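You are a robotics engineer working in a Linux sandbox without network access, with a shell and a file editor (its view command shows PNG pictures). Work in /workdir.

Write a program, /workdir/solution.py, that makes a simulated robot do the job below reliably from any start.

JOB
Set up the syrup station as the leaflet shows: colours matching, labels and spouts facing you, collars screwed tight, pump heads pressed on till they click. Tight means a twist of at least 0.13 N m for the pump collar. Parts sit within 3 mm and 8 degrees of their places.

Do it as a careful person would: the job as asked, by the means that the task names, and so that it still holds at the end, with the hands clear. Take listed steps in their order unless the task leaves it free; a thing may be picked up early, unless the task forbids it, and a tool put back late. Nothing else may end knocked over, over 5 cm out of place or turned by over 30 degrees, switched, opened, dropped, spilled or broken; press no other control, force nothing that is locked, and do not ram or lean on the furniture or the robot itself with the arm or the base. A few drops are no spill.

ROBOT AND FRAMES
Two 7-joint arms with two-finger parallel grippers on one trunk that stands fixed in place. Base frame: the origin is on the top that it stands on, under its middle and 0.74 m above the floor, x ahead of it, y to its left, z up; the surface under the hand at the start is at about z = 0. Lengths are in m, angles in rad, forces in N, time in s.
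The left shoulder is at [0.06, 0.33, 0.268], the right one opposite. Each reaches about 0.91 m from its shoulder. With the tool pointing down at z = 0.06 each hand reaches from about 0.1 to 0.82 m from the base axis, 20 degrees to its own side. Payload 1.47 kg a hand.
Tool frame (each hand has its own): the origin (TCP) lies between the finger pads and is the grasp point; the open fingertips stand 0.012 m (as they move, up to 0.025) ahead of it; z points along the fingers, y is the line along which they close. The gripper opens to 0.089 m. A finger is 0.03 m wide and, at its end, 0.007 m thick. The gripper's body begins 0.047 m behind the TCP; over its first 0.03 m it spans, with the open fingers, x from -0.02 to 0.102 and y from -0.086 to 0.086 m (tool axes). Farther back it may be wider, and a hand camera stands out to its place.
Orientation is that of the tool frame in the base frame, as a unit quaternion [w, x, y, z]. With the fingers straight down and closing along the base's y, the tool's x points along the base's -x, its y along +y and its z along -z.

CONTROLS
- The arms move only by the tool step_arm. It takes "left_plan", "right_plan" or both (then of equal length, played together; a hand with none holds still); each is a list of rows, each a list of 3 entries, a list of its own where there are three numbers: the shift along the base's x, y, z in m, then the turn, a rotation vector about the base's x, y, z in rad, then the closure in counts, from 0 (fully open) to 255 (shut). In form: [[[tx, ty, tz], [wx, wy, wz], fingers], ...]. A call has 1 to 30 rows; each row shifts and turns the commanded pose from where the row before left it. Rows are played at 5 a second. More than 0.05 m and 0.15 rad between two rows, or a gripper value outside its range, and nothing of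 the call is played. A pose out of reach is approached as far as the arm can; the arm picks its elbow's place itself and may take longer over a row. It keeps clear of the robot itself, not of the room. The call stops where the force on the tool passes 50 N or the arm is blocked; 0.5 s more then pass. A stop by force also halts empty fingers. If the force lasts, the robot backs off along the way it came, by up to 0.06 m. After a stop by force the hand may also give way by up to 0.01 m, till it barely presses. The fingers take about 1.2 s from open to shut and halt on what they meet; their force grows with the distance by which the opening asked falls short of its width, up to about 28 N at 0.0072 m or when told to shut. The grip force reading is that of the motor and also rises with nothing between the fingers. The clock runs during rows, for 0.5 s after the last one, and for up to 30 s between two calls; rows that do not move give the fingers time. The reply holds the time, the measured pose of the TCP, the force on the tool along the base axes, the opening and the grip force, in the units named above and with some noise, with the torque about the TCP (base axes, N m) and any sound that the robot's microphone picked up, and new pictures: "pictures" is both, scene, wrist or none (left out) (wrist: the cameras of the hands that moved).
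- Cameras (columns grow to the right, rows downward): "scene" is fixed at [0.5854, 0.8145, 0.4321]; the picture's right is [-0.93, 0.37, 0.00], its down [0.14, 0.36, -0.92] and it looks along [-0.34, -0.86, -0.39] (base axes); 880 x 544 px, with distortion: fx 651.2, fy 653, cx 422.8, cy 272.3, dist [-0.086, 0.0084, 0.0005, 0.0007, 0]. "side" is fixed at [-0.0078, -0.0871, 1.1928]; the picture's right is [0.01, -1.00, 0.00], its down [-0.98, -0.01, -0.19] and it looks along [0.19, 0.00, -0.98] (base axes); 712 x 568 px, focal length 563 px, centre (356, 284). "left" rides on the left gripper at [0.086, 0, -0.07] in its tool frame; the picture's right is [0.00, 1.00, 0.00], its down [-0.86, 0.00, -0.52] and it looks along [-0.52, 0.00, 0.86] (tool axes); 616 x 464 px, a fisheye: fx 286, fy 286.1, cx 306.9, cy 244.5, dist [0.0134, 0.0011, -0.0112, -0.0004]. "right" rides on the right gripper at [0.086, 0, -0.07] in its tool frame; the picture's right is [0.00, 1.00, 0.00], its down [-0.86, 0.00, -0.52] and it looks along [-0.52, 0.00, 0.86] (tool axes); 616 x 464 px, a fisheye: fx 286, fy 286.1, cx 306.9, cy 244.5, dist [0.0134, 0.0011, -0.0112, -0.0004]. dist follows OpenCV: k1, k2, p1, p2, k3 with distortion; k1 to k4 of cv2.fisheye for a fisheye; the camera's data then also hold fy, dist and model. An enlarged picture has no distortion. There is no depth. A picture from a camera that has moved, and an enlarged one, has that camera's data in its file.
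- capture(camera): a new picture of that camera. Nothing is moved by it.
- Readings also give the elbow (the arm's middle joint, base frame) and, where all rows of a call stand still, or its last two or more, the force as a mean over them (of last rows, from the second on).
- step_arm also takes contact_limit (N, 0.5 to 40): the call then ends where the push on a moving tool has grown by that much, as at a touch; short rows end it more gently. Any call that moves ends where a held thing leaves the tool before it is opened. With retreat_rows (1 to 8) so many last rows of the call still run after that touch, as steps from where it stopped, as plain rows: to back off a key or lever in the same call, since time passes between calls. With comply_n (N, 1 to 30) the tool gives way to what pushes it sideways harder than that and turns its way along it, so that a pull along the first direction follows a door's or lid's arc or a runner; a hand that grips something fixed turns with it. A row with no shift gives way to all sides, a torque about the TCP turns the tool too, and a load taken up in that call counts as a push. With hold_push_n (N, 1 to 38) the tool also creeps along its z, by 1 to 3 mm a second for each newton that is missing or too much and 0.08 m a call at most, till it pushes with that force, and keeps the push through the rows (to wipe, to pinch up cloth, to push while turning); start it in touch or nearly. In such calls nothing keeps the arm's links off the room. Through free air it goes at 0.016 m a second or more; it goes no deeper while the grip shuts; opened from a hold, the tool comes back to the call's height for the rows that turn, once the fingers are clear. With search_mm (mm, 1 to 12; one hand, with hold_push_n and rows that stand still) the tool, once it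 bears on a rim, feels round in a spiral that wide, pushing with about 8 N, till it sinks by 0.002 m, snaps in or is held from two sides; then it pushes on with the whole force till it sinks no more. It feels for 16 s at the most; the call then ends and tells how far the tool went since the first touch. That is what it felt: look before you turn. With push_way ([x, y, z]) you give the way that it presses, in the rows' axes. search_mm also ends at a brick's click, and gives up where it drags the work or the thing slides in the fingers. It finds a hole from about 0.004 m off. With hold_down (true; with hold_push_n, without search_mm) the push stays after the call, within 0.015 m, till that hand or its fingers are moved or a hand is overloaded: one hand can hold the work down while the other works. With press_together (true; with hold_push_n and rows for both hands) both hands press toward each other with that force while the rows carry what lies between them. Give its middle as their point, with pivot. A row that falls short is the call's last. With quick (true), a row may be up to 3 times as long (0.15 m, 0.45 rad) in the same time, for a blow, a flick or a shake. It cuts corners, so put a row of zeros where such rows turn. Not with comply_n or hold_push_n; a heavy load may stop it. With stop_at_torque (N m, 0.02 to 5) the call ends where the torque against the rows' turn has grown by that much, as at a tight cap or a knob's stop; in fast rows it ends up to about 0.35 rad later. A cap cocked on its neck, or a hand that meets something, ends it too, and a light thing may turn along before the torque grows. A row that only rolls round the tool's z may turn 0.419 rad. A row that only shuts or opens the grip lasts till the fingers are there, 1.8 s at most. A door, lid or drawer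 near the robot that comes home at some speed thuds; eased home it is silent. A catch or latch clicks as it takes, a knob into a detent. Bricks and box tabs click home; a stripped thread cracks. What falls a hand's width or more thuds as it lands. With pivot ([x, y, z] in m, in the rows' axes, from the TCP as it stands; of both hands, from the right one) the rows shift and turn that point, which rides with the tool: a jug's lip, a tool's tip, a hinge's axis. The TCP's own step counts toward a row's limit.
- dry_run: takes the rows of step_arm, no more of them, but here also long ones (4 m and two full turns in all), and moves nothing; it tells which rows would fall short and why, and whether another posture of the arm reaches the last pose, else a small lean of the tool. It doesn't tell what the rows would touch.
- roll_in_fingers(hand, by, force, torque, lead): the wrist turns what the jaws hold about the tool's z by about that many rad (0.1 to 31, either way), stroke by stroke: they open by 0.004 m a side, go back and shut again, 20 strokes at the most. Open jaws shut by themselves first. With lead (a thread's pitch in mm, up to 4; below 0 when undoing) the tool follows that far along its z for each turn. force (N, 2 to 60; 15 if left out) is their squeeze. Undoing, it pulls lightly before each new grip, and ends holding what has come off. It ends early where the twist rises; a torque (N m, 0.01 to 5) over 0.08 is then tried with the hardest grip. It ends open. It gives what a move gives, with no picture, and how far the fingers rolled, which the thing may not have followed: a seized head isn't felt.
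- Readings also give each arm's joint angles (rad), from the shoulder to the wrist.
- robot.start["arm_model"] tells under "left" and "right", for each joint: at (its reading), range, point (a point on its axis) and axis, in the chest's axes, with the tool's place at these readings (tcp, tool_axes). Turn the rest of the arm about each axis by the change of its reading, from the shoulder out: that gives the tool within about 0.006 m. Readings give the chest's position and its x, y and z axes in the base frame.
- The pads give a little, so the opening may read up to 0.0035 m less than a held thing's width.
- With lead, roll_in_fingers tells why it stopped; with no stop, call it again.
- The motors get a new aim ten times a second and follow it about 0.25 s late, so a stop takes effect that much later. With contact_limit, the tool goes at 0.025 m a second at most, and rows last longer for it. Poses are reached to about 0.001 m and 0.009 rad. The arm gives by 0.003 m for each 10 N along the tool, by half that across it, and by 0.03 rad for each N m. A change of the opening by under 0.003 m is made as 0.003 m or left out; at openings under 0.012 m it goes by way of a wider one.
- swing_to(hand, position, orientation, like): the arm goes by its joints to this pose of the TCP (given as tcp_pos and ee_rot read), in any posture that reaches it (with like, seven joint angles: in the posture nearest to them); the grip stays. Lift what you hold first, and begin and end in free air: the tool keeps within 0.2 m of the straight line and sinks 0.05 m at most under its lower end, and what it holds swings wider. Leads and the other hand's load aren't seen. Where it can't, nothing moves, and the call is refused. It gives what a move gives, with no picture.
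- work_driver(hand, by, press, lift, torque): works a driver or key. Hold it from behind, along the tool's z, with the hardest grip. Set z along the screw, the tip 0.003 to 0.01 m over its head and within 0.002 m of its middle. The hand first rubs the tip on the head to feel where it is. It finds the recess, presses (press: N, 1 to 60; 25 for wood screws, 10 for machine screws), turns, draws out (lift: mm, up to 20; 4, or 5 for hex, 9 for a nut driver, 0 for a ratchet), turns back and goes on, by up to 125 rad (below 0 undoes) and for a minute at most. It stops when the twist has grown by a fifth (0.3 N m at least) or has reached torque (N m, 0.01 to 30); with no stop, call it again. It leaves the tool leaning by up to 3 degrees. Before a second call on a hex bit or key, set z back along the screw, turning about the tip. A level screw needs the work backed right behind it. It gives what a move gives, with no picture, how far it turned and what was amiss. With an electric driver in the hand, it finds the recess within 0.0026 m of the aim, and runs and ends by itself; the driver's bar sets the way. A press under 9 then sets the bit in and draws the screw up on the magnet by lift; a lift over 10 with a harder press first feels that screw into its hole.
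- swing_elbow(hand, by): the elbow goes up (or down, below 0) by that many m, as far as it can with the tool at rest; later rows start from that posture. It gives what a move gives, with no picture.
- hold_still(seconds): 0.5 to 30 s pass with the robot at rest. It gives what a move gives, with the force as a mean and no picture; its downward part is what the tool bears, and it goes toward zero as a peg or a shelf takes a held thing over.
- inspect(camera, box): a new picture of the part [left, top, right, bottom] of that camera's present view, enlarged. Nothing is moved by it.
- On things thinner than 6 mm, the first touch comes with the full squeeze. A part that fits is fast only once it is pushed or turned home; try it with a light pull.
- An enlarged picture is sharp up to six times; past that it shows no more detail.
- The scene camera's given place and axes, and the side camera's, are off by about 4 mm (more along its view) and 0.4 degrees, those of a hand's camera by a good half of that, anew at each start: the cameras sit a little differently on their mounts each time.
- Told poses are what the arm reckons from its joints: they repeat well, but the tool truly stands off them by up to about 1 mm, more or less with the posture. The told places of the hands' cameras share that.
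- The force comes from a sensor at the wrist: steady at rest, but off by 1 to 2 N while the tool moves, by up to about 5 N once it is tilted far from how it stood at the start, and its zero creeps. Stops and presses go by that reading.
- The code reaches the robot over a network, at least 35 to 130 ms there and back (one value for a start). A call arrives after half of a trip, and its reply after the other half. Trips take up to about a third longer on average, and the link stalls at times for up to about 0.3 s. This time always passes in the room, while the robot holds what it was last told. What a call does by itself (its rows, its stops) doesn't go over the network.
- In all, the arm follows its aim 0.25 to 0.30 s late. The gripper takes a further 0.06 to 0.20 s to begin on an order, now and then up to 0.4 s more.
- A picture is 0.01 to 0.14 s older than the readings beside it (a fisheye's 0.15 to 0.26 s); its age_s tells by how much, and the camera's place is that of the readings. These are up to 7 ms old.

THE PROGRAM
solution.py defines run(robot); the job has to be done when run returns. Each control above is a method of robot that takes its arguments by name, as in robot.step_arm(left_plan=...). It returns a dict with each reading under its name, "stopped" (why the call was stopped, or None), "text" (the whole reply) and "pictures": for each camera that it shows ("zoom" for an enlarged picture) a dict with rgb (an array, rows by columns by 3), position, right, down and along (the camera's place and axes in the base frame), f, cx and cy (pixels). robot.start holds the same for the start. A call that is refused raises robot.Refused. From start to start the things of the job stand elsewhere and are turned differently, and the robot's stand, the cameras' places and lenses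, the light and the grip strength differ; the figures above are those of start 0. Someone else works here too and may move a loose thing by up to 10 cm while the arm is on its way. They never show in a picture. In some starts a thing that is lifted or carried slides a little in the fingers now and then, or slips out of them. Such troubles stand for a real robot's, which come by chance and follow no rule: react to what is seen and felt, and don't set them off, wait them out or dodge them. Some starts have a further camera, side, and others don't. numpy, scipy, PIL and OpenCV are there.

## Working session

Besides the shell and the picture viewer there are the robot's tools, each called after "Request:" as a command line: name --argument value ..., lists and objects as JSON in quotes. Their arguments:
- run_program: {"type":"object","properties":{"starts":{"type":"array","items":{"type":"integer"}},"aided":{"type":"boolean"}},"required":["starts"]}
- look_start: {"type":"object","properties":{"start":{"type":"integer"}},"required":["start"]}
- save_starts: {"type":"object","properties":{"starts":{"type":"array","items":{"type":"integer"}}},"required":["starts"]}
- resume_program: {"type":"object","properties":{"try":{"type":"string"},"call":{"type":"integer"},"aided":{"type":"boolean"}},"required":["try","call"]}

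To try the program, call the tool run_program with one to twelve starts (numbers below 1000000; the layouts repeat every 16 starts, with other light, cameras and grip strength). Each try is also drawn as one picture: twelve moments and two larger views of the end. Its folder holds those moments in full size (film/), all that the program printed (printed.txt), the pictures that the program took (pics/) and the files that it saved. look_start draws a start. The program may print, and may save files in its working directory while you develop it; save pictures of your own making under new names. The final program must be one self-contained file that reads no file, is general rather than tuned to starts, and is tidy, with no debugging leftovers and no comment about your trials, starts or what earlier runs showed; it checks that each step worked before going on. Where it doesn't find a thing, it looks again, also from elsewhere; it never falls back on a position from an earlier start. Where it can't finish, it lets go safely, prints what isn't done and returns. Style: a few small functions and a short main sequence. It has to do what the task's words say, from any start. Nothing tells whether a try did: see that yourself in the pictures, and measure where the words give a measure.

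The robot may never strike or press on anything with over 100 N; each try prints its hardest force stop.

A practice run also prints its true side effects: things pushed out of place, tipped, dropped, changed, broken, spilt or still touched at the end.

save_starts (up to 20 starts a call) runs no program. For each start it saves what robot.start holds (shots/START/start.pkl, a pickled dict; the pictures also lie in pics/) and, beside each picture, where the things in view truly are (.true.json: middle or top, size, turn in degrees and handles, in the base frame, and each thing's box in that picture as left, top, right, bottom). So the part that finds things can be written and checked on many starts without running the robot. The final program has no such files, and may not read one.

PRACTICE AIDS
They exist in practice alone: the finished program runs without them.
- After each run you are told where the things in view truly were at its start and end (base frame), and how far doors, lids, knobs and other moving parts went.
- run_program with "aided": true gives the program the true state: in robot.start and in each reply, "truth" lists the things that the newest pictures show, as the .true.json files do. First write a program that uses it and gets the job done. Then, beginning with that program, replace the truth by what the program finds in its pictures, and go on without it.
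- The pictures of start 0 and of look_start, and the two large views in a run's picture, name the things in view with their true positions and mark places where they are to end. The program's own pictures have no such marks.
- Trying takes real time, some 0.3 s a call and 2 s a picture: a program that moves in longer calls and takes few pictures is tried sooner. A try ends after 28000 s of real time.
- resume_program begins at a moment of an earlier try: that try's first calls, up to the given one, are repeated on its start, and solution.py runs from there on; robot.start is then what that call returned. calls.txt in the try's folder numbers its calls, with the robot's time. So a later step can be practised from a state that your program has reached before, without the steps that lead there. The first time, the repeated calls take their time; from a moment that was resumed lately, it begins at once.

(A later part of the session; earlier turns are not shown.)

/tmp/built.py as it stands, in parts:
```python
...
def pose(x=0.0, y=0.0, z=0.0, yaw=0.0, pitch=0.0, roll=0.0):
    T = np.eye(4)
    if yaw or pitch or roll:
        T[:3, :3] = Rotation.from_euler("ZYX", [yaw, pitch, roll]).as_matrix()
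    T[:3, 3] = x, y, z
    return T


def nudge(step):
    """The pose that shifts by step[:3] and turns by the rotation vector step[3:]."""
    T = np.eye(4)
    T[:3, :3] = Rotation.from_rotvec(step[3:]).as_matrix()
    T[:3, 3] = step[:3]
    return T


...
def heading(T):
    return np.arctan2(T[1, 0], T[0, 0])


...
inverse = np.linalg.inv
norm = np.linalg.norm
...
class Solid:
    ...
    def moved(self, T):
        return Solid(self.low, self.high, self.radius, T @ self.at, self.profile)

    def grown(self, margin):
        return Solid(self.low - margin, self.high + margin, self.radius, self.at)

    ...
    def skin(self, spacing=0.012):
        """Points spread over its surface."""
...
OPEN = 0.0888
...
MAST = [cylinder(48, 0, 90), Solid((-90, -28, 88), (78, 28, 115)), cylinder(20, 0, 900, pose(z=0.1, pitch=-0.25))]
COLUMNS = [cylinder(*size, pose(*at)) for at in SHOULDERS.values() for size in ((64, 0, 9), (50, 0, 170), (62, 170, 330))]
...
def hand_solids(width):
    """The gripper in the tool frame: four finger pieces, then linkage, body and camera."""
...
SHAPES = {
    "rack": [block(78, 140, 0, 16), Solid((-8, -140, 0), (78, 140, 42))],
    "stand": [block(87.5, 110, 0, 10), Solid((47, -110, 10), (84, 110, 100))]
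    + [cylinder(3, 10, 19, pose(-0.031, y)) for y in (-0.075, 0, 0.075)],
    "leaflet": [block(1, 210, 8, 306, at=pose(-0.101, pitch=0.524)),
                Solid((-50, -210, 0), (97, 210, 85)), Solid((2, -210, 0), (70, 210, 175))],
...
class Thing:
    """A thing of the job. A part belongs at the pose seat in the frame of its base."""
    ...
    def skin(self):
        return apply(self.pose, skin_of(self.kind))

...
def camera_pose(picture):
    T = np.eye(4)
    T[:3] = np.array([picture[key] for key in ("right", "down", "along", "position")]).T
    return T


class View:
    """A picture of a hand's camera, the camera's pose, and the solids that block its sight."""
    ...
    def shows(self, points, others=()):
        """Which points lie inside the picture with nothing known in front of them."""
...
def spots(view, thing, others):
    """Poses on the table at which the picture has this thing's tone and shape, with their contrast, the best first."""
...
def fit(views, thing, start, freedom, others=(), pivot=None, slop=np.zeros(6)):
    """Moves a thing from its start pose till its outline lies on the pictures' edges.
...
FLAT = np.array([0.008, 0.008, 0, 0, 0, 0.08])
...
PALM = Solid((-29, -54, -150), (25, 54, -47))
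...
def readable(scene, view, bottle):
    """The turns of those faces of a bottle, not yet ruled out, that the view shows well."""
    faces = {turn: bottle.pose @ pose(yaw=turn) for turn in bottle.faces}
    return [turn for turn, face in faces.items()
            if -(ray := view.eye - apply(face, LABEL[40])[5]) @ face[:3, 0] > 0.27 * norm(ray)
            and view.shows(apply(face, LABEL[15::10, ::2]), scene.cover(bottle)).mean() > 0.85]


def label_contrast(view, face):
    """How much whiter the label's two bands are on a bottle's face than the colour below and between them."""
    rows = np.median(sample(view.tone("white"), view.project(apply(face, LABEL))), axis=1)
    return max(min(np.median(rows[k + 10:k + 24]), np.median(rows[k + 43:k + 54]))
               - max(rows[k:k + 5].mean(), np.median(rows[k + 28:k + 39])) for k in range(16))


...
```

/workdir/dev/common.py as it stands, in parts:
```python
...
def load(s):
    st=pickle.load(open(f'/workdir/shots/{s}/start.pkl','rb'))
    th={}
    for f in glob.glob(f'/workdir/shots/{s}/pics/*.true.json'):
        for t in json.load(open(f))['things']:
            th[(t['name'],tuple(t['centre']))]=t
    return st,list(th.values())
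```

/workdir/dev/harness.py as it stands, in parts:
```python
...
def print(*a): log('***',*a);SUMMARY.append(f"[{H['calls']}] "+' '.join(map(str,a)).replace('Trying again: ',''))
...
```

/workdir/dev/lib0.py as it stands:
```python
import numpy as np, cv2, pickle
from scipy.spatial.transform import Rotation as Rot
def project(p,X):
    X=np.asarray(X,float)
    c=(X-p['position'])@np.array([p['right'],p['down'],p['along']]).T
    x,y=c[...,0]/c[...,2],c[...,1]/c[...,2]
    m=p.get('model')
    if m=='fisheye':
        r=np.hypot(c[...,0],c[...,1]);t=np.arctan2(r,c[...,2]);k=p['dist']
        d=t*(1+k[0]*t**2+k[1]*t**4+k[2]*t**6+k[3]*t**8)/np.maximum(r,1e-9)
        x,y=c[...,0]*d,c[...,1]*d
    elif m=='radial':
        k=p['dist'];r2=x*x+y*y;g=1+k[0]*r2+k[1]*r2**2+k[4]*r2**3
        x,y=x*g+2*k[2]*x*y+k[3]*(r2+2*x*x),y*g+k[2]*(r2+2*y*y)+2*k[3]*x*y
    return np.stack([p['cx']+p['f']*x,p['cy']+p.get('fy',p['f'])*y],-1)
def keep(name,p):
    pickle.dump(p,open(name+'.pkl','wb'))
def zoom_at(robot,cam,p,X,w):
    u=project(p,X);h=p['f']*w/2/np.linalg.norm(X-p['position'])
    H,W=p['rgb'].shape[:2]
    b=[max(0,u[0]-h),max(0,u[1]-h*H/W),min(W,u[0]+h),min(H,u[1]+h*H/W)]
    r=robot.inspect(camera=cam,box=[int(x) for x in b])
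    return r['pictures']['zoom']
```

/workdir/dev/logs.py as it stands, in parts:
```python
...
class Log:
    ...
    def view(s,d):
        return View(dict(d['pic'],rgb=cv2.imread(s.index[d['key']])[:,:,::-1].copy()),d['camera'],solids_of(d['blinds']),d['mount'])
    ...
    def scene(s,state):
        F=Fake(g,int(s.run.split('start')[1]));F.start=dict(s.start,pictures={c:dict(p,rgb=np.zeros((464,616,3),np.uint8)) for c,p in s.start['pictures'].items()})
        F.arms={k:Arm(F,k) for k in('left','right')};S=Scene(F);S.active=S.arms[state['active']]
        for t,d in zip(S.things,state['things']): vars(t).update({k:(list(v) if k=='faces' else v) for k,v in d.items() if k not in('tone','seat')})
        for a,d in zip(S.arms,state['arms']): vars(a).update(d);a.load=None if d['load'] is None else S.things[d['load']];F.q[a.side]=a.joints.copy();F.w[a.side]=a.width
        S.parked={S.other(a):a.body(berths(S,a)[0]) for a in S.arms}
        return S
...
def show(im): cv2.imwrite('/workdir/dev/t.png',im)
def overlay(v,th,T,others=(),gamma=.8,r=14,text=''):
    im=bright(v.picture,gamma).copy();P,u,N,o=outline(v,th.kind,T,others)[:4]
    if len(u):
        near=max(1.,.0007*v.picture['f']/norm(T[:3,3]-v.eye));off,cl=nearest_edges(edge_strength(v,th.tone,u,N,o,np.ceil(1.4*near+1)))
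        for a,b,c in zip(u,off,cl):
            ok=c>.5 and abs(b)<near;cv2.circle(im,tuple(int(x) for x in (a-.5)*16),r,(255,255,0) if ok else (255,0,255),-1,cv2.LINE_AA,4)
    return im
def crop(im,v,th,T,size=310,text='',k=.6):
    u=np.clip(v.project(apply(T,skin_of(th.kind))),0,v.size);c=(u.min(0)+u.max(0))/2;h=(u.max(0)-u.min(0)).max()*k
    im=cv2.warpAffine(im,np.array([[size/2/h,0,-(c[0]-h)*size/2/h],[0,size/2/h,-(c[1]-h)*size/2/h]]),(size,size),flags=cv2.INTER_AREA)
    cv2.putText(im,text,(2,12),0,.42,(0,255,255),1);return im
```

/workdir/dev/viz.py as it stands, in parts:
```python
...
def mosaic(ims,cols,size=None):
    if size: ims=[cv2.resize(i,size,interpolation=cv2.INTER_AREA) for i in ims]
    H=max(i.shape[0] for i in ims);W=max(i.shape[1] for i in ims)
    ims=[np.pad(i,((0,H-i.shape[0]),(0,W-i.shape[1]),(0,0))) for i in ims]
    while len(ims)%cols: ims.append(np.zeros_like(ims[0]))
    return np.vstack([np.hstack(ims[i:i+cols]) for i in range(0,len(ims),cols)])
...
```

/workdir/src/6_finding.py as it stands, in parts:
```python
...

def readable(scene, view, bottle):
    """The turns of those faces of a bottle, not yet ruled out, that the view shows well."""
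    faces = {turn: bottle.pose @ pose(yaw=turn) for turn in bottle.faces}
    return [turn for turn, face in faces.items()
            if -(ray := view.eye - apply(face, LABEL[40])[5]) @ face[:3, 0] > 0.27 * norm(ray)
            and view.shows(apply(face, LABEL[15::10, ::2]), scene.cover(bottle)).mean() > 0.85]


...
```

```bash
. /workdir/dev/env; cd /workdir; ls runs/020_start5/pics | awk -F_ '$1>=715' | grep png | head -20 | tr '\n' ' '; dev/lg 020_start5 715 736; cat dev/logs.py | head -40
```

```text
1002_left.png 1006_left.png 1010_left.png 1019_right.png 1025_left.png 1030_left.png 1035_left.png 1042_right.png 1045_right.png 1052_left.png 1056_left.png 1062_right.png 1063_zoom.png 1064_zoom.png 1068_right.png 1069_zoom.png 1070_zoom.png 1071_zoom.png 1072_zoom.png 1073_zoom.png [716 1353s] reach locate r green bottle ok 0.47 at [412.1 142.2 0. ] moved [ -4.3 -3.5 -10. ] err [ -1.9 -2.8 -10. ] 27.0deg !!
[716 1353s] *** Trying again: the green bottle is not where it was
[718 1357s] ==== advance yellow bottle 5
[718 1357s] go_over yellow bottle l c1.1 pitch0 sw0.0 sh0 at [556. 471.9 87.1]
[730 1379s] reach locate l yellow bottle ok 0.88 at [555.6 471.7 0. ] moved [-0.4 -0.2 0. ] err [-0.4 1.7 0. ] 0.3deg 
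[734 1386s] grip -> width 56.2
[736 1389s] in row 5 (left hand): the held thing left the tool [([-0.1, 0.3, 0.5])] 
[736 1389s] *** The yellow bottle has slipped out of the jaws.
"""offline access to what the harness logged"""
import sys,os,hashlib;sys.path.insert(0,'/workdir/dev')
from fake import *
from viz import mosaic,bright,plane,cv2
g=module();globals().update({k:v for k,v in g.items() if not k.startswith('__')})
np.set_printoptions(precision=1,suppress=True,linewidth=200)
KIND={'syrup rack':'rack','pump stand':'stand','leaflet':'leaflet','drip pan':'pan','drip grate':'grate','syrup pump':'pump','pump collar':'collar','pump head':'head'}
def true_pose(t):
    k=KIND.get(t['name'],'bottle');T=pose(*t['centre'][:2],t['foot_top_z'][0],np.radians(t['yaw']+90))
    if k=='head': T=T@pose(0.0225)
    if k=='pump': T=T@pose(z=0.088)
    return k,T
def nearest(truth,kind,T):
    c=[(norm(U[:3,3]-T[:3,3]),U,t) for t in truth for k,U in [true_pose(t)] if k==kind]
    return min(c,key=lambda x:x[0]) if c else (9,None,None)
def solids_of(ss): return [Solid(*s) for s in ss]
class Log:
    def __init__(s,run):
        s.run=run;s.dir=f'/workdir/runs/{run}';s.__dict__.update(pickle.load(open(s.dir+'/log.pkl','rb')))
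        try: s.index=pickle.load(open(s.dir+'/index.pkl','rb'))
        except Exception:
            s.index={hashlib.md5(np.ascontiguousarray(cv2.imread(f)[:,:,::-1]).tobytes()).hexdigest():f for f in glob.glob(s.dir+'/pics/*.png')}
            pickle.dump(s.index,open(s.dir+'/index.pkl','wb'))
    def view(s,d):
        return View(dict(d['pic'],rgb=cv2.imread(s.index[d['key']])[:,:,::-1].copy()),d['camera'],solids_of(d['blinds']),d['mount'])
    def case(s,f):
        th=Thing(f['kind'],colour=f['colour']);th.placed=f['placed'];th.pose=f['result'][0]
        return [s.view(v) for v in f['views']],th,solids_of(f['others'])
    def scene(s,state):
        F=Fake(g,int(s.run.split('start')[1]));F.start=dict(s.start,pictures={c:dict(p,rgb=np.zeros((464,616,3),np.uint8)) for c,p in s.start['pictures'].items()})
        F.arms={k:Arm(F,k) for k in('left','right')};S=Scene(F);S.active=S.arms[state['active']]
        for t,d in zip(S.things,state['things']): vars(t).update({k:(list(v) if k=='faces' else v) for k,v in d.items() if k not in('tone','seat')})
        for a,d in zip(S.arms,state['arms']): vars(a).update(d);a.load=None if d['load'] is None else S.things[d['load']];F.q[a.side]=a.joints.copy();F.w[a.side]=a.width
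        S.parked={S.other(a):a.body(berths(S,a)[0]) for a in S.arms}
        return S
def logs(*pats): return [Log(f.split('/')[-2]) for p in pats for f in sorted(glob.glob(f'/workdir/runs/{p}*/log.pkl'))]
def show(im): cv2.imwrite('/workdir/dev/t.png',im)
def overlay(v,th,T,others=(),gamma=.8,r=14,text=''):
    im=bright(v.picture,gamma).copy();P,u,N,o=outline(v,th.kind,T,others)[:4]
    if len(u):
```

```bash
. /workdir/dev/env; cd /workdir; ls runs/020_start5/pics | grep png | sort -n | awk -F_ '$1>=815 && $1<=880' | tr '\n' ' '; echo; ls runs/020_start5/pics | grep png | sort -n | tail -2; sed -n 1,400p runs/020_start5/log.txt | grep -c REFUSED; ls -la --time-style=full-iso runs/020_start5/pics | grep png | sort -k9 -n | awk '{print $9, substr($7,1,8)}' | awk -F_ '$1>=700 && $1<=800' | tr '\n' ' '
```

```text
817_left.png 821_left.png 826_left.png 830_left.png 837_right.png 841_right.png 847_left.png 851_left.png 856_left.png 864_right.png 871_left.png 874_left.png 875_zoom.png 876_zoom.png 877_zoom.png 878_zoom.png 
1237_zoom.png
1241_left.png
0
700_zoom.png 00:00:00 701_zoom.png 00:00:00 702_zoom.png 00:00:00 703_zoom.png 00:00:00 704_zoom.png 00:00:00 707_right.png 00:00:00 708_zoom.png 00:00:00 709_zoom.png 00:00:00 715_left.png 00:00:00 716_zoom.png 00:00:00 719_left.png 00:00:00 723_left.png 00:00:00 727_left.png 00:00:00 731_left.png 00:00:00 735_left.png 00:00:00 743_right.png 00:00:00 750_left.png 00:00:00 755_left.png 00:00:00 756_zoom.png 00:00:00 757_zoom.png 00:00:00 761_left.png 00:00:00 762_zoom.png 00:00:00 770_right.png 00:00:00 773_right.png 00:00:00 774_zoom.png 00:00:00 785_left.png 00:00:00 788_left.png 00:00:00 789_zoom.png 00:00:00 800_left.png 00:00:00 
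```

```bash
. /workdir/dev/env; cd /workdir; python - <<'E'
import json,glob,numpy as np
for f in sorted(glob.glob('runs/020_start5/pics/*_left.json'),key=lambda f:int(f.split('/')[-1].split('_')[0])):
    n=int(f.split('/')[-1].split('_')[0])
    if 745<n<830: d=json.load(open(f));print(n,np.round(d['position'],3))
E
cat dev/viz.py | head -30
```

```text
750 [0.439 0.6   0.431]
755 [-0.1   -0.265  0.43 ]
761 [0.44  0.361 0.431]
785 [0.563 0.387 0.323]
788 [0.564 0.387 0.193]
800 [0.563 0.387 0.323]
803 [0.44  0.119 0.43 ]
806 [0.2   0.001 0.431]
810 [0.585 0.42  0.431]
814 [ 0.226 -0.06   0.43 ]
817 [0.5   0.214 0.431]
821 [-0.1   -0.266  0.431]
826 [ 0.14  -0.146  0.431]
from lib0 import *
import glob
def L(f): return pickle.load(open(f,'rb'))
def plane(p,o,ux,uy,w,h,res,grid=0.01,gain=1.0,label=True):
    """resample picture on the plane o+a*ux+b*uy, a in w=(lo,hi), b in h=(lo,hi); b up"""
    a=np.arange(w[0],w[1],res);b=np.arange(h[1],h[0],-res)
    A,B=np.meshgrid(a,b)
    X=np.array(o)+A[...,None]*np.array(ux)+B[...,None]*np.array(uy)
    u=project(p,X).astype(np.float32)
    im=cv2.remap(p['rgb'][:,:,::-1],u[...,0],u[...,1],cv2.INTER_CUBIC)
    im=np.clip(255*(im/255.*gain)**0.7,0,255).astype(np.uint8)
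    if grid:
        for k in range(int(np.ceil(w[0]/grid)),int(w[1]/grid)+1):
            x=int(round((k*grid-w[0])/res));ov=im.copy();cv2.line(ov,(x,0),(x,im.shape[0]),(255,255,0),1);im=cv2.addWeighted(im,.75,ov,.25,0)
            cv2.putText(im,str(int(round(k*grid*1000))),(x+1,12),0,.36,(0,255,255),1)
        for k in range(int(np.ceil(h[0]/grid)),int(h[1]/grid)+1):
            y=int(round((h[1]-k*grid)/res));ov=im.copy();cv2.line(ov,(0,y),(im.shape[1],y),(255,255,0),1);im=cv2.addWeighted(im,.75,ov,.25,0)
            cv2.putText(im,str(int(round(k*grid*1000))),(0,y-1),0,.36,(0,255,255),1)
    return im
def facing(p,X):
    d=np.array(X)-p['position'];d[2]=0;d/=np.linalg.norm(d)
    return np.array([d[1],-d[0],0])
def mosaic(ims,cols,size=None):
    if size: ims=[cv2.resize(i,size,interpolation=cv2.INTER_AREA) for i in ims]
    H=max(i.shape[0] for i in ims);W=max(i.shape[1] for i in ims)
    ims=[np.pad(i,((0,H-i.shape[0]),(0,W-i.shape[1]),(0,0))) for i in ims]
    while len(ims)%cols: ims.append(np.zeros_like(ims[0]))
    return np.vstack([np.hstack(ims[i:i+cols]) for i in range(0,len(ims),cols)])
def bright(p,g=0.7): return np.clip(255*(p['rgb'][:,:,::-1]/255.)**g,0,255).astype(np.uint8)
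```

```bash
. /workdir/dev/env; cd /workdir; python - <<'E'
import cv2,numpy as np
ims=[cv2.imread(f'runs/020_start5/pics/{n}_left.png') for n in (785,788,800,810)]
cv2.imwrite('dev/t.png',np.vstack([np.hstack(ims[:2]),np.hstack(ims[2:])]))
E
```

```text
(no output)
```

View /workdir/dev/t.png

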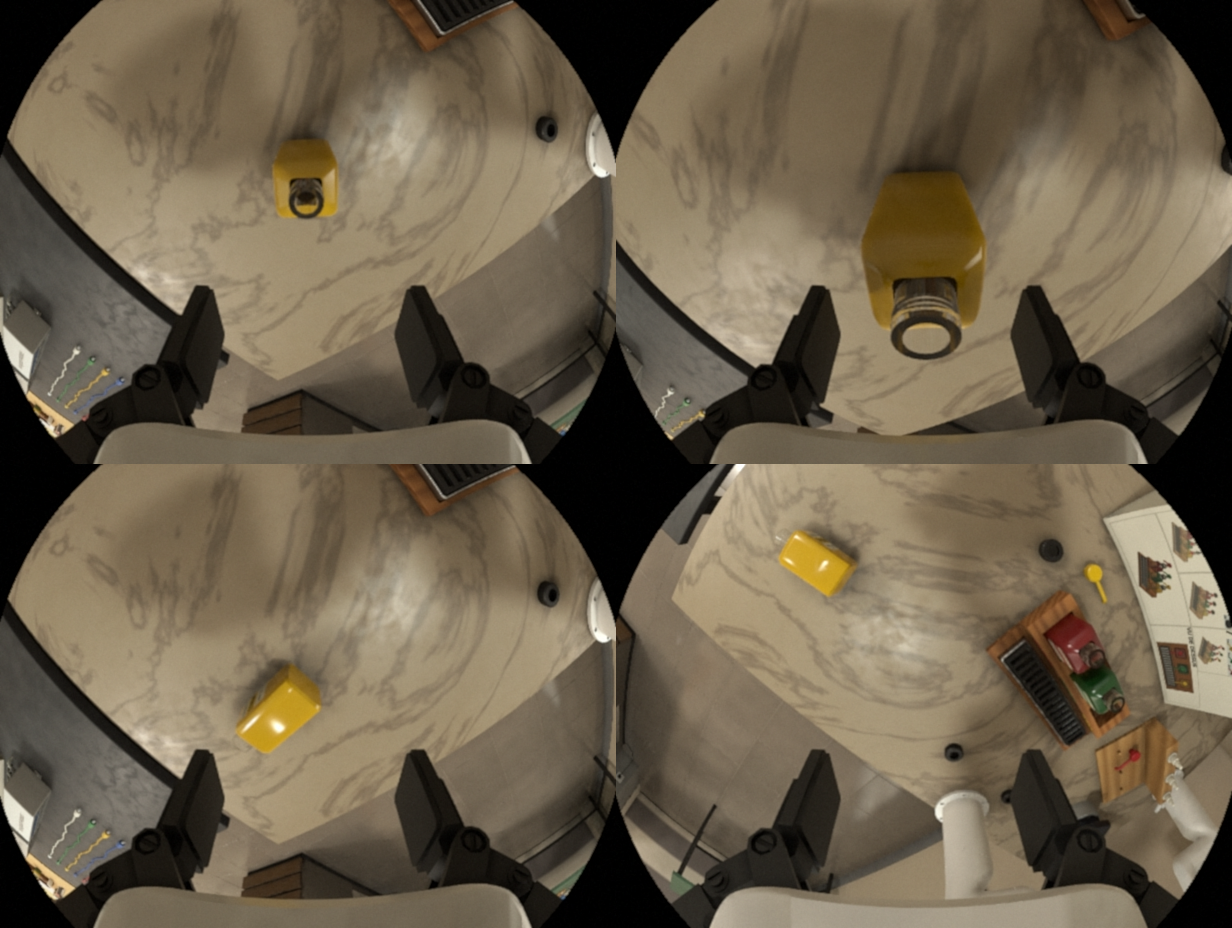

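```bash
. /workdir/dev/env; cd /workdir; dev/lg 020_start14 0 200 120 | grep -v "collar ok\|pump ok" | cut -c1-115 | head -70
```

```text
[5 4s] scan locate r rack ok 0.64 at [316.6 251.3 0. ] moved [ 0.1 -0.4 0. ] no truth
[8 12s] choose_view -> right [379.9 179.6 360. ] yaw 180
[12 12s] scan locate r leaflet NO 0.48 at [614.6 320.7 0. ] moved [0.5 0.4 0. ] err [ 3.6 174.7 0. ] 0.3deg 
[13 12s] scan locate r leaflet ok 0.90 at [615.6 151. 0. ] moved [0.7 0.1 0. ] err [4.6 5. 0. ] 0.1deg 
[14 12s] scan locate r stand ok 0.51 at [271.6 -35.7 0. ] moved [ 9.9 -0.5 0. ] no truth
[16 20s] choose_view -> right [260. 180.2 360.2] yaw -0
[20 24s] choose_view -> right [260.5 180. 360.2] yaw 90
[23 25s] calibrate -> right share 0.90 mount [-2.2 -1.1 -4.5] [ 2.3 -1.6 -5.1] rack err [-0. -0.7 0. ] 0.2deg 
[31 44s] choose_view -> left [258.8 299.2 360. ] yaw -0
[35 49s] choose_view -> left [378.8 179.9 359.9] yaw -180
[40 59s] choose_view -> left [259.7 180.4 360.3] yaw 90
[43 60s] calibrate -> left share 0.87 mount [ 2. -0.1 1.9] [ 0.4 -2.3 -1.6] rack err [ 0.4 -0.2 0. ] -0.1deg 
[43 60s] ==== advance pan 7
[46 61s] scan locate l green head ok 0.86 at [ 68.2 -53.8 0. ] moved [ 0.1 -0.9 0. ] err [-0.6 0. 0. ] -1.2deg 
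[47 61s] scan locate l yellow head ok 0.86 at [431.8 127. 0. ] moved [0.3 0. 0. ] err [ 0. -1.1 0. ] -0.3deg 
[52 75s] choose_view -> left [260.2 659.8 359.9] yaw 90
[55 76s] scan locate l red bottle ok 0.81 at [393.1 514.5 0. ] moved [0.2 0.3 0. ] err [ 0.1 -1.5 0. ] -2.2deg 
[57 76s] scan locate l yellow bottle ok 0.94 at [528.4 628.9 0. ] moved [-0.2 -0.1 0. ] err [ 1.4 -1.1 0. ] -1.2deg
[59 76s] scan locate l grate NO 0.33 at [ 71.8 551.6 0. ] moved [-2. -5.9 0. ] err [-188.2 -12.4 0. ] -25.5deg !!
[60 76s] scan locate l grate ok 0.74 at [259.4 564.1 0. ] moved [-1.7 -0. 0. ] err [-0.6 0.1 0. ] -0.2deg 
[61 76s] scan locate l pan ok 0.78 at [ 67.5 553.8 0. ] moved [-0. -1.1 0. ] err [-0.5 -0.2 0. ] -0.3deg 
[63 89s] choose_view -> left [379.8 180.2 360.7] yaw 180
[67 90s] scan locate l green bottle ok 0.65 at [456.4 407.1 0. ] moved [ 0.1 -0.1 0. ] err [1.4 0.1 0. ] -2.9deg 
[71 98s] choose_view -> left [259.9 659.8 360.2] yaw 0
[76 106s] choose_view -> left [ 258.6 -179. 359.4] yaw -90
[79 112s] choose_view -> left [140.4 -60.1 360.7] yaw -180
[83 121s] choose_view -> left [380.5 538.7 359.9] yaw -90
[87 128s] choose_view -> left [ 380.5 -179.1 360.3] yaw -90
[91 135s] choose_view -> left [499. 662.3 360.2] yaw 0
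[95 143s] choose_view -> left [141.1 60.6 360.5] yaw -180
[100 153s] choose_view -> left [140.1 660.6 360. ] yaw -180
[104 161s] choose_view -> left [ 380.7 -179.1 359.9] yaw -90
[108 169s] choose_view -> left [500.8 659.6 360. ] yaw 45
[112 176s] choose_view -> left [140.4 59. 359.9] yaw 180
[116 184s] choose_view -> left [259.4 540.2 359.7] yaw 90
[120 192s] choose_view -> left [ 378. -179.8 360. ] yaw 90
[124 201s] choose_view -> left [499.8 659.3 360. ] yaw 0
[124 201s] *** Trying again: not found: yellow bottle, red head
[124 201s] ==== advance pan 7
[127 202s] scan locate l red bottle ok 0.79 at [392. 516. 0.] moved [ 0.2 -0.5 0. ] err [-1. -0. 0.] 0.2deg 
[129 202s] scan locate l green bottle ok 0.66 at [454.1 406.6 0. ] moved [0.4 0.2 0. ] err [-0.9 -0.4 0. ] -1.9deg 
[131 202s] scan locate l yellow bottle ok 0.96 at [527.2 630.3 0. ] moved [0.3 0.2 0. ] err [0.2 0.3 0. ] 0.0deg 
[132 202s] scan locate l grate ok 0.94 at [260.2 565.3 0. ] moved [ -1.5 -14.2 0. ] err [0.2 1.3 0. ] -0.3deg 
[133 202s] scan locate l pan NO 0.50 at [105.6 642.4 0. ] moved [-2.2 1.6 0. ] err [37.6 88.4 0. ] 0.0deg !!
[136 218s] choose_view -> left [260.7 60.4 359.8] yaw -180
[140 219s] scan locate l green head ok 0.86 at [ 68.7 -54.4 0. ] moved [-0.6 -0.3 0. ] err [-0. -0.6 0. ] -0.9deg 
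[141 219s] scan locate l yellow head ok 0.90 at [432.9 126.9 0. ] moved [-0.3 0.2 0. ] err [ 1.2 -1.2 0. ] -0.1deg 
[145 231s] choose_view -> left [139.7 660.1 360.2] yaw 90
[149 232s] scan locate l pan ok 0.82 at [ 67.1 553.3 0. ] moved [-1.6 -0.3 0. ] err [-0.9 -0.7 0. ] -0.0deg 
[151 241s] choose_view -> left [260.8 -59.8 359.7] yaw -135
[154 250s] choose_view -> left [260.2 -60. 359.9] yaw 45
[158 260s] choose_view -> left [259.6 539.9 359.7] yaw -90
[162 269s] choose_view -> left [139.8 59.8 360. ] yaw 180
[165 303s] choose_view -> left [ 380.1 -180.6 359.6] yaw -90
[169 310s] choose_view -> left [378.9 660.6 360.2] yaw 90
[173 319s] choose_view -> left [139.8 -59.3 360.4] yaw 180
[177 327s] choose_view -> left [379.3 419.5 360.2] yaw 0
[180 334s] choose_view -> left [500.6 -59.7 360.1] yaw 0
[184 342s] choose_view -> left [ 19.6 540.4 360.3] yaw 180
[187 349s] choose_view -> left [499.8 660.4 360.1] yaw 0
[191 357s] choose_view -> left [140.8 -59.9 360.2] yaw 135
```

```bash
. /workdir/dev/env; cd /workdir; cat dev/t_scan.py; cat dev/bench.py; grep -E "read_label|bottle|not found" runs/020_start3/log.txt | head -30 | cut -c1-130
```

```text
"""wide-view detection on logged photographs: is the truth among the guesses, and how do false ones score. usage: kinds logs..."""
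import sys;sys.path.insert(0,'/workdir/dev')
from logs import *
kinds=sys.argv[1].split(',');R={k:dict(hit=[],miss=[],false=[]) for k in kinds}
for L in logs(*sys.argv[2:]):
    for e in L.events:
        if e['who']!='find': continue
        S=L.scene(e['state']);v=L.view(e['view'])
        for th in S.things:
            if th.kind not in kinds or th.placed or th.kind=='collar' and th is not S.things[-1] or not S.rack.found and th is not S.rack: continue
            was=th.found;th.found=False;cov=S.cover(th);tr=[true_pose(t)[1] for t in e['truth'] if true_pose(t)[0]==th.kind and (th.kind!='bottle' or t['name'][6:10]==dict(red='gren',green='mint',yellow='lemo')[th.colour])];got=[]
            for i,G in enumerate(guesses(S,v,th)):
                T,q=match(S,v,th,G);d=min([norm(T[:2,3]-U[:2,3]) for U in tr],default=9)
                if v.shows(apply(T,skin_of(th.kind)),cov).mean()<.5: continue
                if d<.012: got.append(T);R[th.kind]['hit'].append(q)
                else: R[th.kind]['false'].append((round(float(q),2),L.run[4:],e['call'],(T[:2,3]*1e3).round().tolist(),round(d*1e3)))
            for U in tr if th.kind not in('head','collar') else ():
                if not got and v.shows(apply(U,skin_of(th.kind)),cov).mean()>.75 and norm(U[:3,3]-v.eye)<.62: R[th.kind]['miss'].append((L.run[4:],e['call']))
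            th.found=was
np.set_printoptions(precision=2)
for k,r in R.items(): print(k,'hits',len(r['hit']),np.percentile(r['hit'],[0,10,50]),'miss',r['miss'],'\n   false',len(r['false']),sorted(r['false'])[::-1][:5])
"""benchmark of fit() on saved zooms (014 surveys + harness logs) against truth. usage: bench.py kinds [n pictures] [logs...]"""
import sys;sys.path.insert(0,'/workdir/dev')
from logs import *
def survey_samples(kinds):
    for f in sorted(glob.glob('/workdir/runs/014*/survey.pkl')):
        n=int(f.split('start')[1].split('/')[0]);d=pickle.load(open(f,'rb'));F=Fake(g,n);F.start=d['start'];S=Scene(F)
        ths=[]
        for t in d['truth']:
            k,T=true_pose(t);th=Thing(k,colour={'gren':'red','mint':'green','lemo':'yellow'}.get(t['name'][6:10]) if k=='bottle' else 'red' if k=='head' else None);th.pose=T;th.tilt=t['tilt'];ths.append(th)
        def zview(rec,pic,fix=np.eye(4)):
            for a,q,T in zip(S.arms,rec['joints'],rec['tools']): a.joints,a.tool=q,T
            a=S.arms[rec['side']=='right'];a.width=rec['width'];M=camera_pose(rec['pic'])
            return View(pic,M@fix@inverse(M)@camera_pose(pic),TRUNK+a.hand()[:-2]+S.partner(a),M@fix)
        cal=f'/workdir/runs/cal{n}.pkl'
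        if not os.path.exists(cal):
            rack=[t for t in ths if t.kind=='rack'][0];oth=[s for t in ths if t is not rack for s in t.solids()]
            pickle.dump({side:fit([zview(r,r['zooms'][0][2]) for r in d['log'] if r['side']==side and r['tag']=='cal' and r['zooms']],rack,rack.pose,FLAT,oth,slop=MOUNT_SLOP)[2] for side in('left','right')},open(cal,'wb'))
        fix=pickle.load(open(cal,'rb'))
        for r in d['log']:
            for k,T,z in r['zooms']:
                if k not in kinds: continue
                th=min([t for t in ths if t.kind==k],key=lambda t:norm(t.pose[:3,3]-T[:3,3]));v=zview(r,z,fix[r['side']]);T=th.pose
                if k=='head':
                    u=v.project(apply(th.pose,np.array([[[0,0,.02]]])));th.tone=th.colour=max(COLOURS,key=lambda c:sample(v.tone(c),u)[0,0])
                    if th.tilt: T=T@pose(z=.027,roll=np.pi)
                yield f's{n}',th,T,v,[s for t in ths if t is not th for s in t.solids() if s.frame[2,3]>.006]
def log_samples(kinds,pats,who):
    for L in logs(*pats):
        seen=set()
        for f in L.fits:
            if f['kind'] in kinds and 'locate' in f['who'] and any(w in f['who'] for w in who) and f['call'] not in seen:
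                d,T,t=nearest(f['truth'],f['kind'],f['result'][0])
                if d<.015 and not t['tilt']:
                    seen.add(f['call']);vs,th,oth=L.case(f);yield f"{L.run.replace('_start','/')}:{f['call']}",th,T,vs[0],oth
def bench(samples,m=0,reps=3,spread=.010,freedom=None):
    R={};ims={};rng=np.random.default_rng(1)
    for name,th,T1,v,oth in samples:
        for _ in range(reps):
            T0=T1@pose(*rng.uniform(-spread,spread,2),0,rng.uniform(-10*spread,10*spread))
            T,q,_=fit([v],th,T0,FLAT if freedom is None else freedom,oth);e=(T-T1)[:2,3]*1e3;n=SYMMETRY.get(th.kind,1);a=np.degrees(heading(inverse(T1)@T))*(n<12)
            R.setdefault(th.kind,[]).append([*e,norm(e),abs(a),q]);ims.setdefault(th.kind,{})
            if norm(e)>ims[th.kind].get(name+str(id(v)),(0,))[0]: ims[th.kind][name+str(id(v))]=(norm(e),f'{name} {norm(e):.1f} {q:.2f}',v,th,T,oth)
    out=[];np.set_printoptions(precision=2)
    for k,r in R.items():
        r=np.array(r);print(k,len(r),'err',np.percentile(r[:,2],[50,90,97,100]),'yaw',np.percentile(r[:,3],[50,90,100]),'share',np.percentile(r[:,4],[0,10,50]),flush=True)
        for e,txt,v,th,T,oth in sorted(ims[k].values(),key=lambda x:-x[0])[:m]: out.append(crop(overlay(v,th,T,oth,.6),v,th,T,300,txt))
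    if out: show(mosaic(out,min(len(out),4)))
if __name__=='__main__':
    kinds=sys.argv[1].split(',');bench(list(survey_samples(kinds))+list(log_samples(kinds,sys.argv[3:],['scan'])),int(sys.argv[2]))
[46 64s]   scan locate l red bottle ok 0.79 at [418.3 272.8   0. ] moved [0.1 0.  0. ] err [ 2.3 -0.2  0. ] -1.3deg 
[47 64s] read_label -> red bottle faces 0 found True [-1] cpu 0.0
[48 64s]   scan locate l yellow bottle ok 0.76 at [553. 406.   0.] moved [ 0.5 -0.   0. ] err [ 5. -1.  0.] 3.0deg  !!
[49 64s] read_label -> yellow bottle faces 3 found True  cpu 0.0
[61 83s]   scan locate l green bottle ok 0.68 at [ 39.7 110.4   0. ] moved [0.  0.9 0. ] err [0.7 4.4 0. ] -4.8deg  !!
[62 83s] read_label -> green bottle faces 3 found True  cpu 0.0
[62 83s] read_label -> yellow bottle faces 3 found True  cpu 0.0
[68 93s] read_label -> green bottle faces 2 found True  cpu 0.0
[69 93s] read_label -> yellow bottle faces 2 found True  cpu 0.0
[74 103s] read_label -> green bottle faces 2 found True  cpu 0.0
[74 103s] read_label -> yellow bottle faces 2 found True  cpu 0.0
[78 112s] read_label -> green bottle faces 2 found True  cpu 0.0
[79 112s] read_label -> yellow bottle faces 0 found True [3] cpu 0.0
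[83 118s] read_label -> green bottle faces 2 found True  cpu 0.0
[87 121s] read_label -> green bottle faces 2 found True  cpu 0.0
[91 124s] read_label -> green bottle faces 2 found True  cpu 0.0
[95 127s] read_label -> green bottle faces 2 found True  cpu 0.0
[99 130s] read_label -> green bottle faces 2 found True  cpu 0.0
[103 133s] read_label -> green bottle faces 2 found True  cpu 0.0
[107 136s] read_label -> green bottle faces 2 found True  cpu 0.0
[111 139s] read_label -> green bottle faces 2 found True  cpu 0.0
[115 142s] read_label -> green bottle faces 2 found True  cpu 0.0
[119 145s] read_label -> green bottle faces 2 found True  cpu 0.0
[123 148s] read_label -> green bottle faces 2 found True  cpu 0.0
[124 150s] *** Trying again: not found: green bottle
[127 151s]   scan locate l red bottle ok 0.86 at [421.  271.7   0. ] moved [-0.4 -0.2  0. ] err [ 5.  -1.3  0. ] 0.1deg  !!
[128 151s] read_label -> red bottle faces 3 found True  cpu 0.0
[129 151s]   scan locate l green bottle ok 0.65 at [ 40.2 107.7   0. ] moved [-0.1  0.2  0. ] err [1.2 1.7 0. ] -0.4deg 
[130 151s] read_label -> green bottle faces 4 found True  cpu 0.0
[143 168s] read_label -> red bottle faces 0 found True [0] cpu 0.0
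```

```bash
. /workdir/dev/env; cd /workdir; cat >> dev/logs.py <<'E'
import json
LAY=pickle.load(open('/workdir/dev/layouts.pkl','rb'))
def raw_view(run,name,err=np.zeros(6)):
    """a View from pics/ alone"""
    f=f'/workdir/runs/{run}/pics/{name}';p=json.load(open(f+'.json'));p['rgb']=cv2.imread(f+'.png')[:,:,::-1].copy()
    cam=camera_pose(p);M=np.eye(4);M[:3]=np.array([[0,1,0],[-.86,0,-.52],[-.52,0,.86],[.086,0,-.07]]).T;tool=cam@inverse(M)
    return View(p,cam@nudge(np.array(err)/1e3),MAST+COLUMNS+[s.moved(tool) for s in [x.grown(1.5) for x in hand_solids(OPEN)[:7]]+[PALM]])
def wide_names(run): return sorted((f.split('/')[-1][:-4] for f in glob.glob(f'/workdir/runs/{run}/pics/*.png') if 'left' in f or 'right' in f),key=lambda n:int(n.split('_')[0]))
E
python - <<'E'
import sys;sys.path.insert(0,'/workdir/dev')
from logs import *
for k,c,T in LAY[14]:
    if k in('head','stand','collar'): print(k,c,T[:3,3]*1e3,np.degrees(heading(T)))
heads=[T for k,c,T in LAY[14] if k=='head']
T=[T for T in heads if norm(T[:2,3]-[.068,-.054])>.03 and norm(T[:2,3]-[.432,.127])>.03][0]
th=Thing('head',colour='red');th.pose=T;out=[]
others=[s.moved(U) for k,c,U in LAY[14] if k in('stand','rack','pump','bottle') for s in SHAPES[k]];others=[s for s in others if s.frame[2,3]>.006]
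for n in wide_names('020_start14'):
    if not n.endswith('left'): continue
    v=raw_view('020_start14',n,[2,-.1,1.9,.4,-2.3,-1.6])
    sh=v.shows(th.skin(),others).mean()
    if sh>.3:
        sp=spots(v,th,others)[:4];print(n,'shown %.2f'%sh,'dist %.2f'%norm(v.eye-T[:3,3]),[(round(float(c),2),round(norm(U[:2,3]-T[:2,3])*1e3)) for c,U in sp],'fit %.2f'%fit([v],th,T,FLAT,others)[1])
        if len(out)<4: out.append(crop(overlay(v,th,T,others),v,th,T,300,n))
show(mosaic(out,4))
E
```

```text
collar None [463. 233.   0.] -173.00000000000003
head red [184.1 -58.7  10. ] -127.99999999999997
collar None [108. 216.   0.] -165.00000000000003
head red [ 68.8 -53.8   0. ] 126.0
collar None [114. 108.   0.] -38.0
head red [431.8 128.    0. ] 117.0
stand None [258. -40.   0.] 0.0
040_left shown 1.00 dist 0.57 [(0.45, 10), (0.08, 577)] fit 0.91
045_left shown 1.00 dist 0.50 [(0.47, 7), (0.25, 579), (0.2, 413), (0.11, 594)] fit 0.83
051_left shown 1.00 dist 0.54 [(0.45, 7), (0.2, 413), (0.08, 512), (0.06, 657)] fit 0.88
055_left shown 1.00 dist 0.54 [(0.44, 7), (0.2, 413), (0.08, 512), (0.06, 657)] fit 0.89
066_left shown 1.00 dist 0.91 [(0.24, 636)] fit 0.65
079_left shown 1.00 dist 0.50 [(0.46, 6), (0.24, 577), (0.19, 416), (0.1, 595)] fit 0.82
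094_left shown 1.00 dist 0.47 [(0.46, 6), (0.2, 435)] fit 0.85
098_left shown 1.00 dist 0.44 [(0.45, 4)] fit 0.82
108_left shown 1.00 dist 0.51 [(0.44, 6), (0.15, 431)] fit 0.90
113_left shown 1.00 dist 0.92 [(0.22, 643)] fit 0.76
118_left shown 1.00 dist 0.45 [(0.46, 4), (0.35, 570)] fit 0.83
129_left shown 1.00 dist 0.51 [(0.45, 6), (0.16, 431)] fit 0.89
134_left shown 1.00 dist 0.96 [(0.23, 645)] fit 0.74
138_left shown 1.00 dist 0.45 [(0.46, 3), (0.34, 570)] fit 0.84
143_left shown 1.00 dist 0.80 [(0.09, 634)] fit 0.78
148_left shown 1.00 dist 0.46 [(0.38, 5)] fit 0.91
152_left shown 1.00 dist 0.92 [(0.21, 642)] fit 0.76
166_left shown 1.00 dist 0.44 [(0.45, 2), (0.32, 573), (0.22, 430)] fit 0.71
176_left shown 1.00 dist 0.91 [(0.27, 633)] fit 0.61
183_left shown 1.00 dist 0.42 [(0.46, 3), (0.21, 435)] fit 0.82
186_left shown 1.00 dist 0.44 [(0.46, 4)] fit 0.79
195_left shown 1.00 dist 0.45 [(0.45, 4), (0.35, 570)] fit 0.86
200_left shown 1.00 dist 0.51 [(0.44, 8), (0.16, 433)] fit 0.90
204_left shown 1.00 dist 0.93 [(0.16, 641)] fit 0.61
209_left shown 1.00 dist 0.44 [(0.45, 4)] fit 0.75
213_left shown 1.00 dist 0.69 [(0.45, 13), (0.14, 387), (0.06, 476)] fit 0.92
216_left shown 1.00 dist 0.58 [(0.41, 10), (0.2, 503), (0.11, 391), (0.06, 528)] fit 0.90
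224_left shown 1.00 dist 0.92 [(0.22, 641)] fit 0.76
229_left shown 1.00 dist 0.44 [(0.45, 2), (0.11, 424)] fit 0.85
```

```bash
. /workdir/dev/env; cd /workdir; grep -h "locate . stand" runs/01[89]_*/log.txt runs/020_*/log.txt | sed 's/  */ /g' | cut -d' ' -f3,7,8,17- | sort | awk '{print}' | head -30 | cut -c1-90; ls runs/020_start3/pics | grep png | sort -n | sed -n 28,42p | tr '\n' ' '; dev/lg 020_start4 259 322 | head -5;  ls runs/020_start4/pics | grep png | sort -n | awk -F_ '$1>=270 && $1<=300' | tr '\n' ' '
```

```text
scan NO 0.49 0. ] no truth
scan ok 0.50 3.2 0. ] err [ 1.1 -2.5 0. ] -0.1deg 
scan ok 0.51 -0.5 0. ] no truth
scan ok 0.52 0. ] no truth
scan ok 0.54 3. 0. ] err [ 1. -2.5 0. ] -0.1deg 
scan ok 0.54 3.3 0. ] err [ 1. -2.5 0. ] -0.2deg 
scan ok 0.61 -0.7 0. ] no truth
scan ok 0.64 -0.6 0. ] no truth
scan ok 0.67 0. ] no truth
scan ok 0.80 2.3 0. ] no truth
scan ok 0.83 0. ] err [-4.1 -3.4 0. ] -0.1deg !!
scan ok 0.85 -0.6 0. ] no truth
scan ok 0.87 -0.6 0. ] no truth
scan ok 0.89 -0.6 0. ] no truth
scan ok 0.89 0. ] no truth
scan ok 0.89 0. ] no truth
scan ok 0.90 0. ] no truth
063_zoom.png 064_zoom.png 066_zoom.png 067_zoom.png 072_left.png 073_zoom.png 075_zoom.png 076_zoom.png 081_left.png 082_zoom.png 083_zoom.png 088_left.png 089_zoom.png 090_zoom.png 095_left.png [259 455s] check locate l green bottle ok 0.79 at [346. -50.5 10. ] moved [-0.2 -0.5 0. ] err [-0. 0.5 -0. ] 0.5deg 
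[259 455s] ==== advance green bottle 4
[262 462s] choose_view -> left [259.8 180.4 359.6] yaw -135
[266 469s] choose_view -> left [ 139.3 -180.4 360.7] yaw -45
[270 475s] choose_view -> left [140. -59.4 360. ] yaw 45
271_left.png 272_zoom.png 283_left.png 284_zoom.png 287_left.png 288_zoom.png 297_left.png 298_zoom.png 300_left.png 
```

```bash
. /workdir/dev/env; cd /workdir; python - <<'E'
import cv2,numpy as np
fs=['020_start3/pics/096_zoom','020_start3/pics/100_zoom','020_start4/pics/284_zoom','020_start4/pics/298_zoom']
import os
ims=[]
for f in fs:
    if not os.path.exists(f'runs/{f}.png'): print('no',f);continue
    im=cv2.imread(f'runs/{f}.png');im=np.clip(255*(im/255.)**.7,0,255).astype(np.uint8);ims.append(cv2.resize(im,(310,310)))
cv2.imwrite('dev/t.png',np.hstack(ims))
E
cat dev/t_label.py
```

```text
no 020_start3/pics/100_zoom
import sys,json;sys.path.insert(0,'/workdir/dev')
from logs import *
R=[];rng=np.random.default_rng(0)
for L in logs(*sys.argv[1:]):
  files=sorted(glob.glob(L.dir+'/pics/*.png'))
  for e in L.events:
    w=L.view(e['view']);i=files.index(L.index[e['view']['key']]);vs=[]
    for f in files[i+1:]:
        if 'zoom' not in f: break
        p={k:np.array(v) for k,v in json.load(open(f[:-3]+'json')).items()};p['rgb']=cv2.imread(f)[:,:,::-1].copy()
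        vs.append(View(p,w.camera@inverse(camera_pose(w.picture))@camera_pose(p),w.blinds,w.camera))
    B=[true_pose(t)[1] for t in e['truth'] if 'bottle' in t['name']]
    oth=lambda T:[s.moved(U) for t in e['truth'] for k,U in [true_pose(t)] if norm(U-T)>1e-6 for s in SHAPES[k]]
    for T in B:
        for v in vs:
            u=v.project(apply(T,skin_of('bottle')))
            if norm((u.min(0)+u.max(0))/2-308)>40 or np.ptp(u,axis=0).max()<300: continue
            for turn in np.arange(4)*np.pi/2:
                face=T@pose(yaw=turn);ray=v.eye-apply(face,LABEL[40])[5];c=-ray@face[:3,0]/norm(ray)
                if c>.27 and v.shows(apply(face,LABEL[10::10,::2]),oth(T)).mean()>.85:
                    x=[label_contrast(v,face@pose(*rng.normal(0,.0012,2),0,rng.normal(0,.04))) for _ in range(20)];R.append((turn==0,c,np.percentile(x,10),np.percentile(x,90),L.run,e['call']))
for r in sorted(R,key=lambda r:(r[0],r[2] if r[0] else -r[3])):
    if r[0] and r[2]<.4 or not r[0] and r[3]>.1: print(r[0],'%.2f %.2f %.2f'%r[1:4],*r[4:])
print(len(R),sum(r[0] for r in R))
```

View /workdir/dev/t.png

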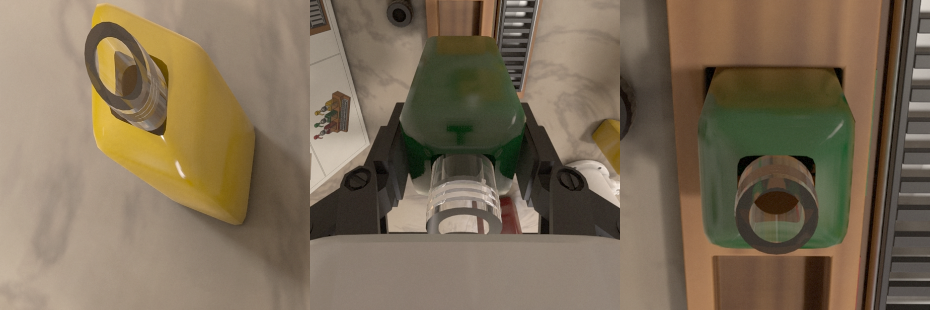

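```bash
. /workdir/dev/env; cd /workdir; python - <<'E'
import sys;sys.path.insert(0,'/workdir/dev')
from logs import *
L=Log('020_start4');out=[]
files=sorted(glob.glob(L.dir+'/pics/*.png'),key=lambda f:int(f.split('/')[-1].split('_')[0]))
for e in L.events:
    if 259<e['call']<290:
        S=L.scene(e['state']);w=L.view(e['view']);b=S.things[4];i=files.index(L.index[e['view']['key']]);sh=readable(S,w,b)
        print(e['call'],np.degrees(b.faces),'readable',np.degrees(sh),w.eye*1e3,files[i+1][-12:],end=' ')
        if 'zoom' in files[i+1]:
            v=raw_view(L.run,files[i+1].split('/')[-1][:-4]);v=View(v.picture,w.camera@inverse(camera_pose(w.picture))@camera_pose(v.picture),w.blinds,w.camera)
            print([round(float(label_contrast(v,b.pose@pose(yaw=t))),2) for t in sh],end='')
            if len(out)<4: out.append(cv2.resize(overlay(v,b,b.pose),(310,310)))
        print()
show(mosaic(out,4))
E
```

```text
261 [  0.  90. 180. -90.] readable [] [ 349.  -135.6  328.7] 303_left.png 
264 [  0.  90. 180. -90.] readable [  0. -90.] [200.8 118.4 435.1] 304_zoom.png [0.2, -0.06]
268 [  0.  90. 180.] readable [ 0. 90.] [ 202.1 -239.3  435.8] 308_zoom.png [0.14, -0.02]
272 [  0. 180.] readable [0.] [199.2   2.3 435. ] 312_zoom.png [0.19]
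276 [  0. 180.] readable [0.] [199.2   2.3 435. ] 317_zoom.png [0.21]
280 [  0. 180.] readable [0.] [199.2   2.3 435. ] 321_zoom.png [0.21]
284 [  0. 180.] readable [0.] [199.2   2.3 435. ] 325_zoom.png [0.23]
288 [  0. 180.] readable [0.] [199.2   2.3 435. ] 329_zoom.png [0.22]
```

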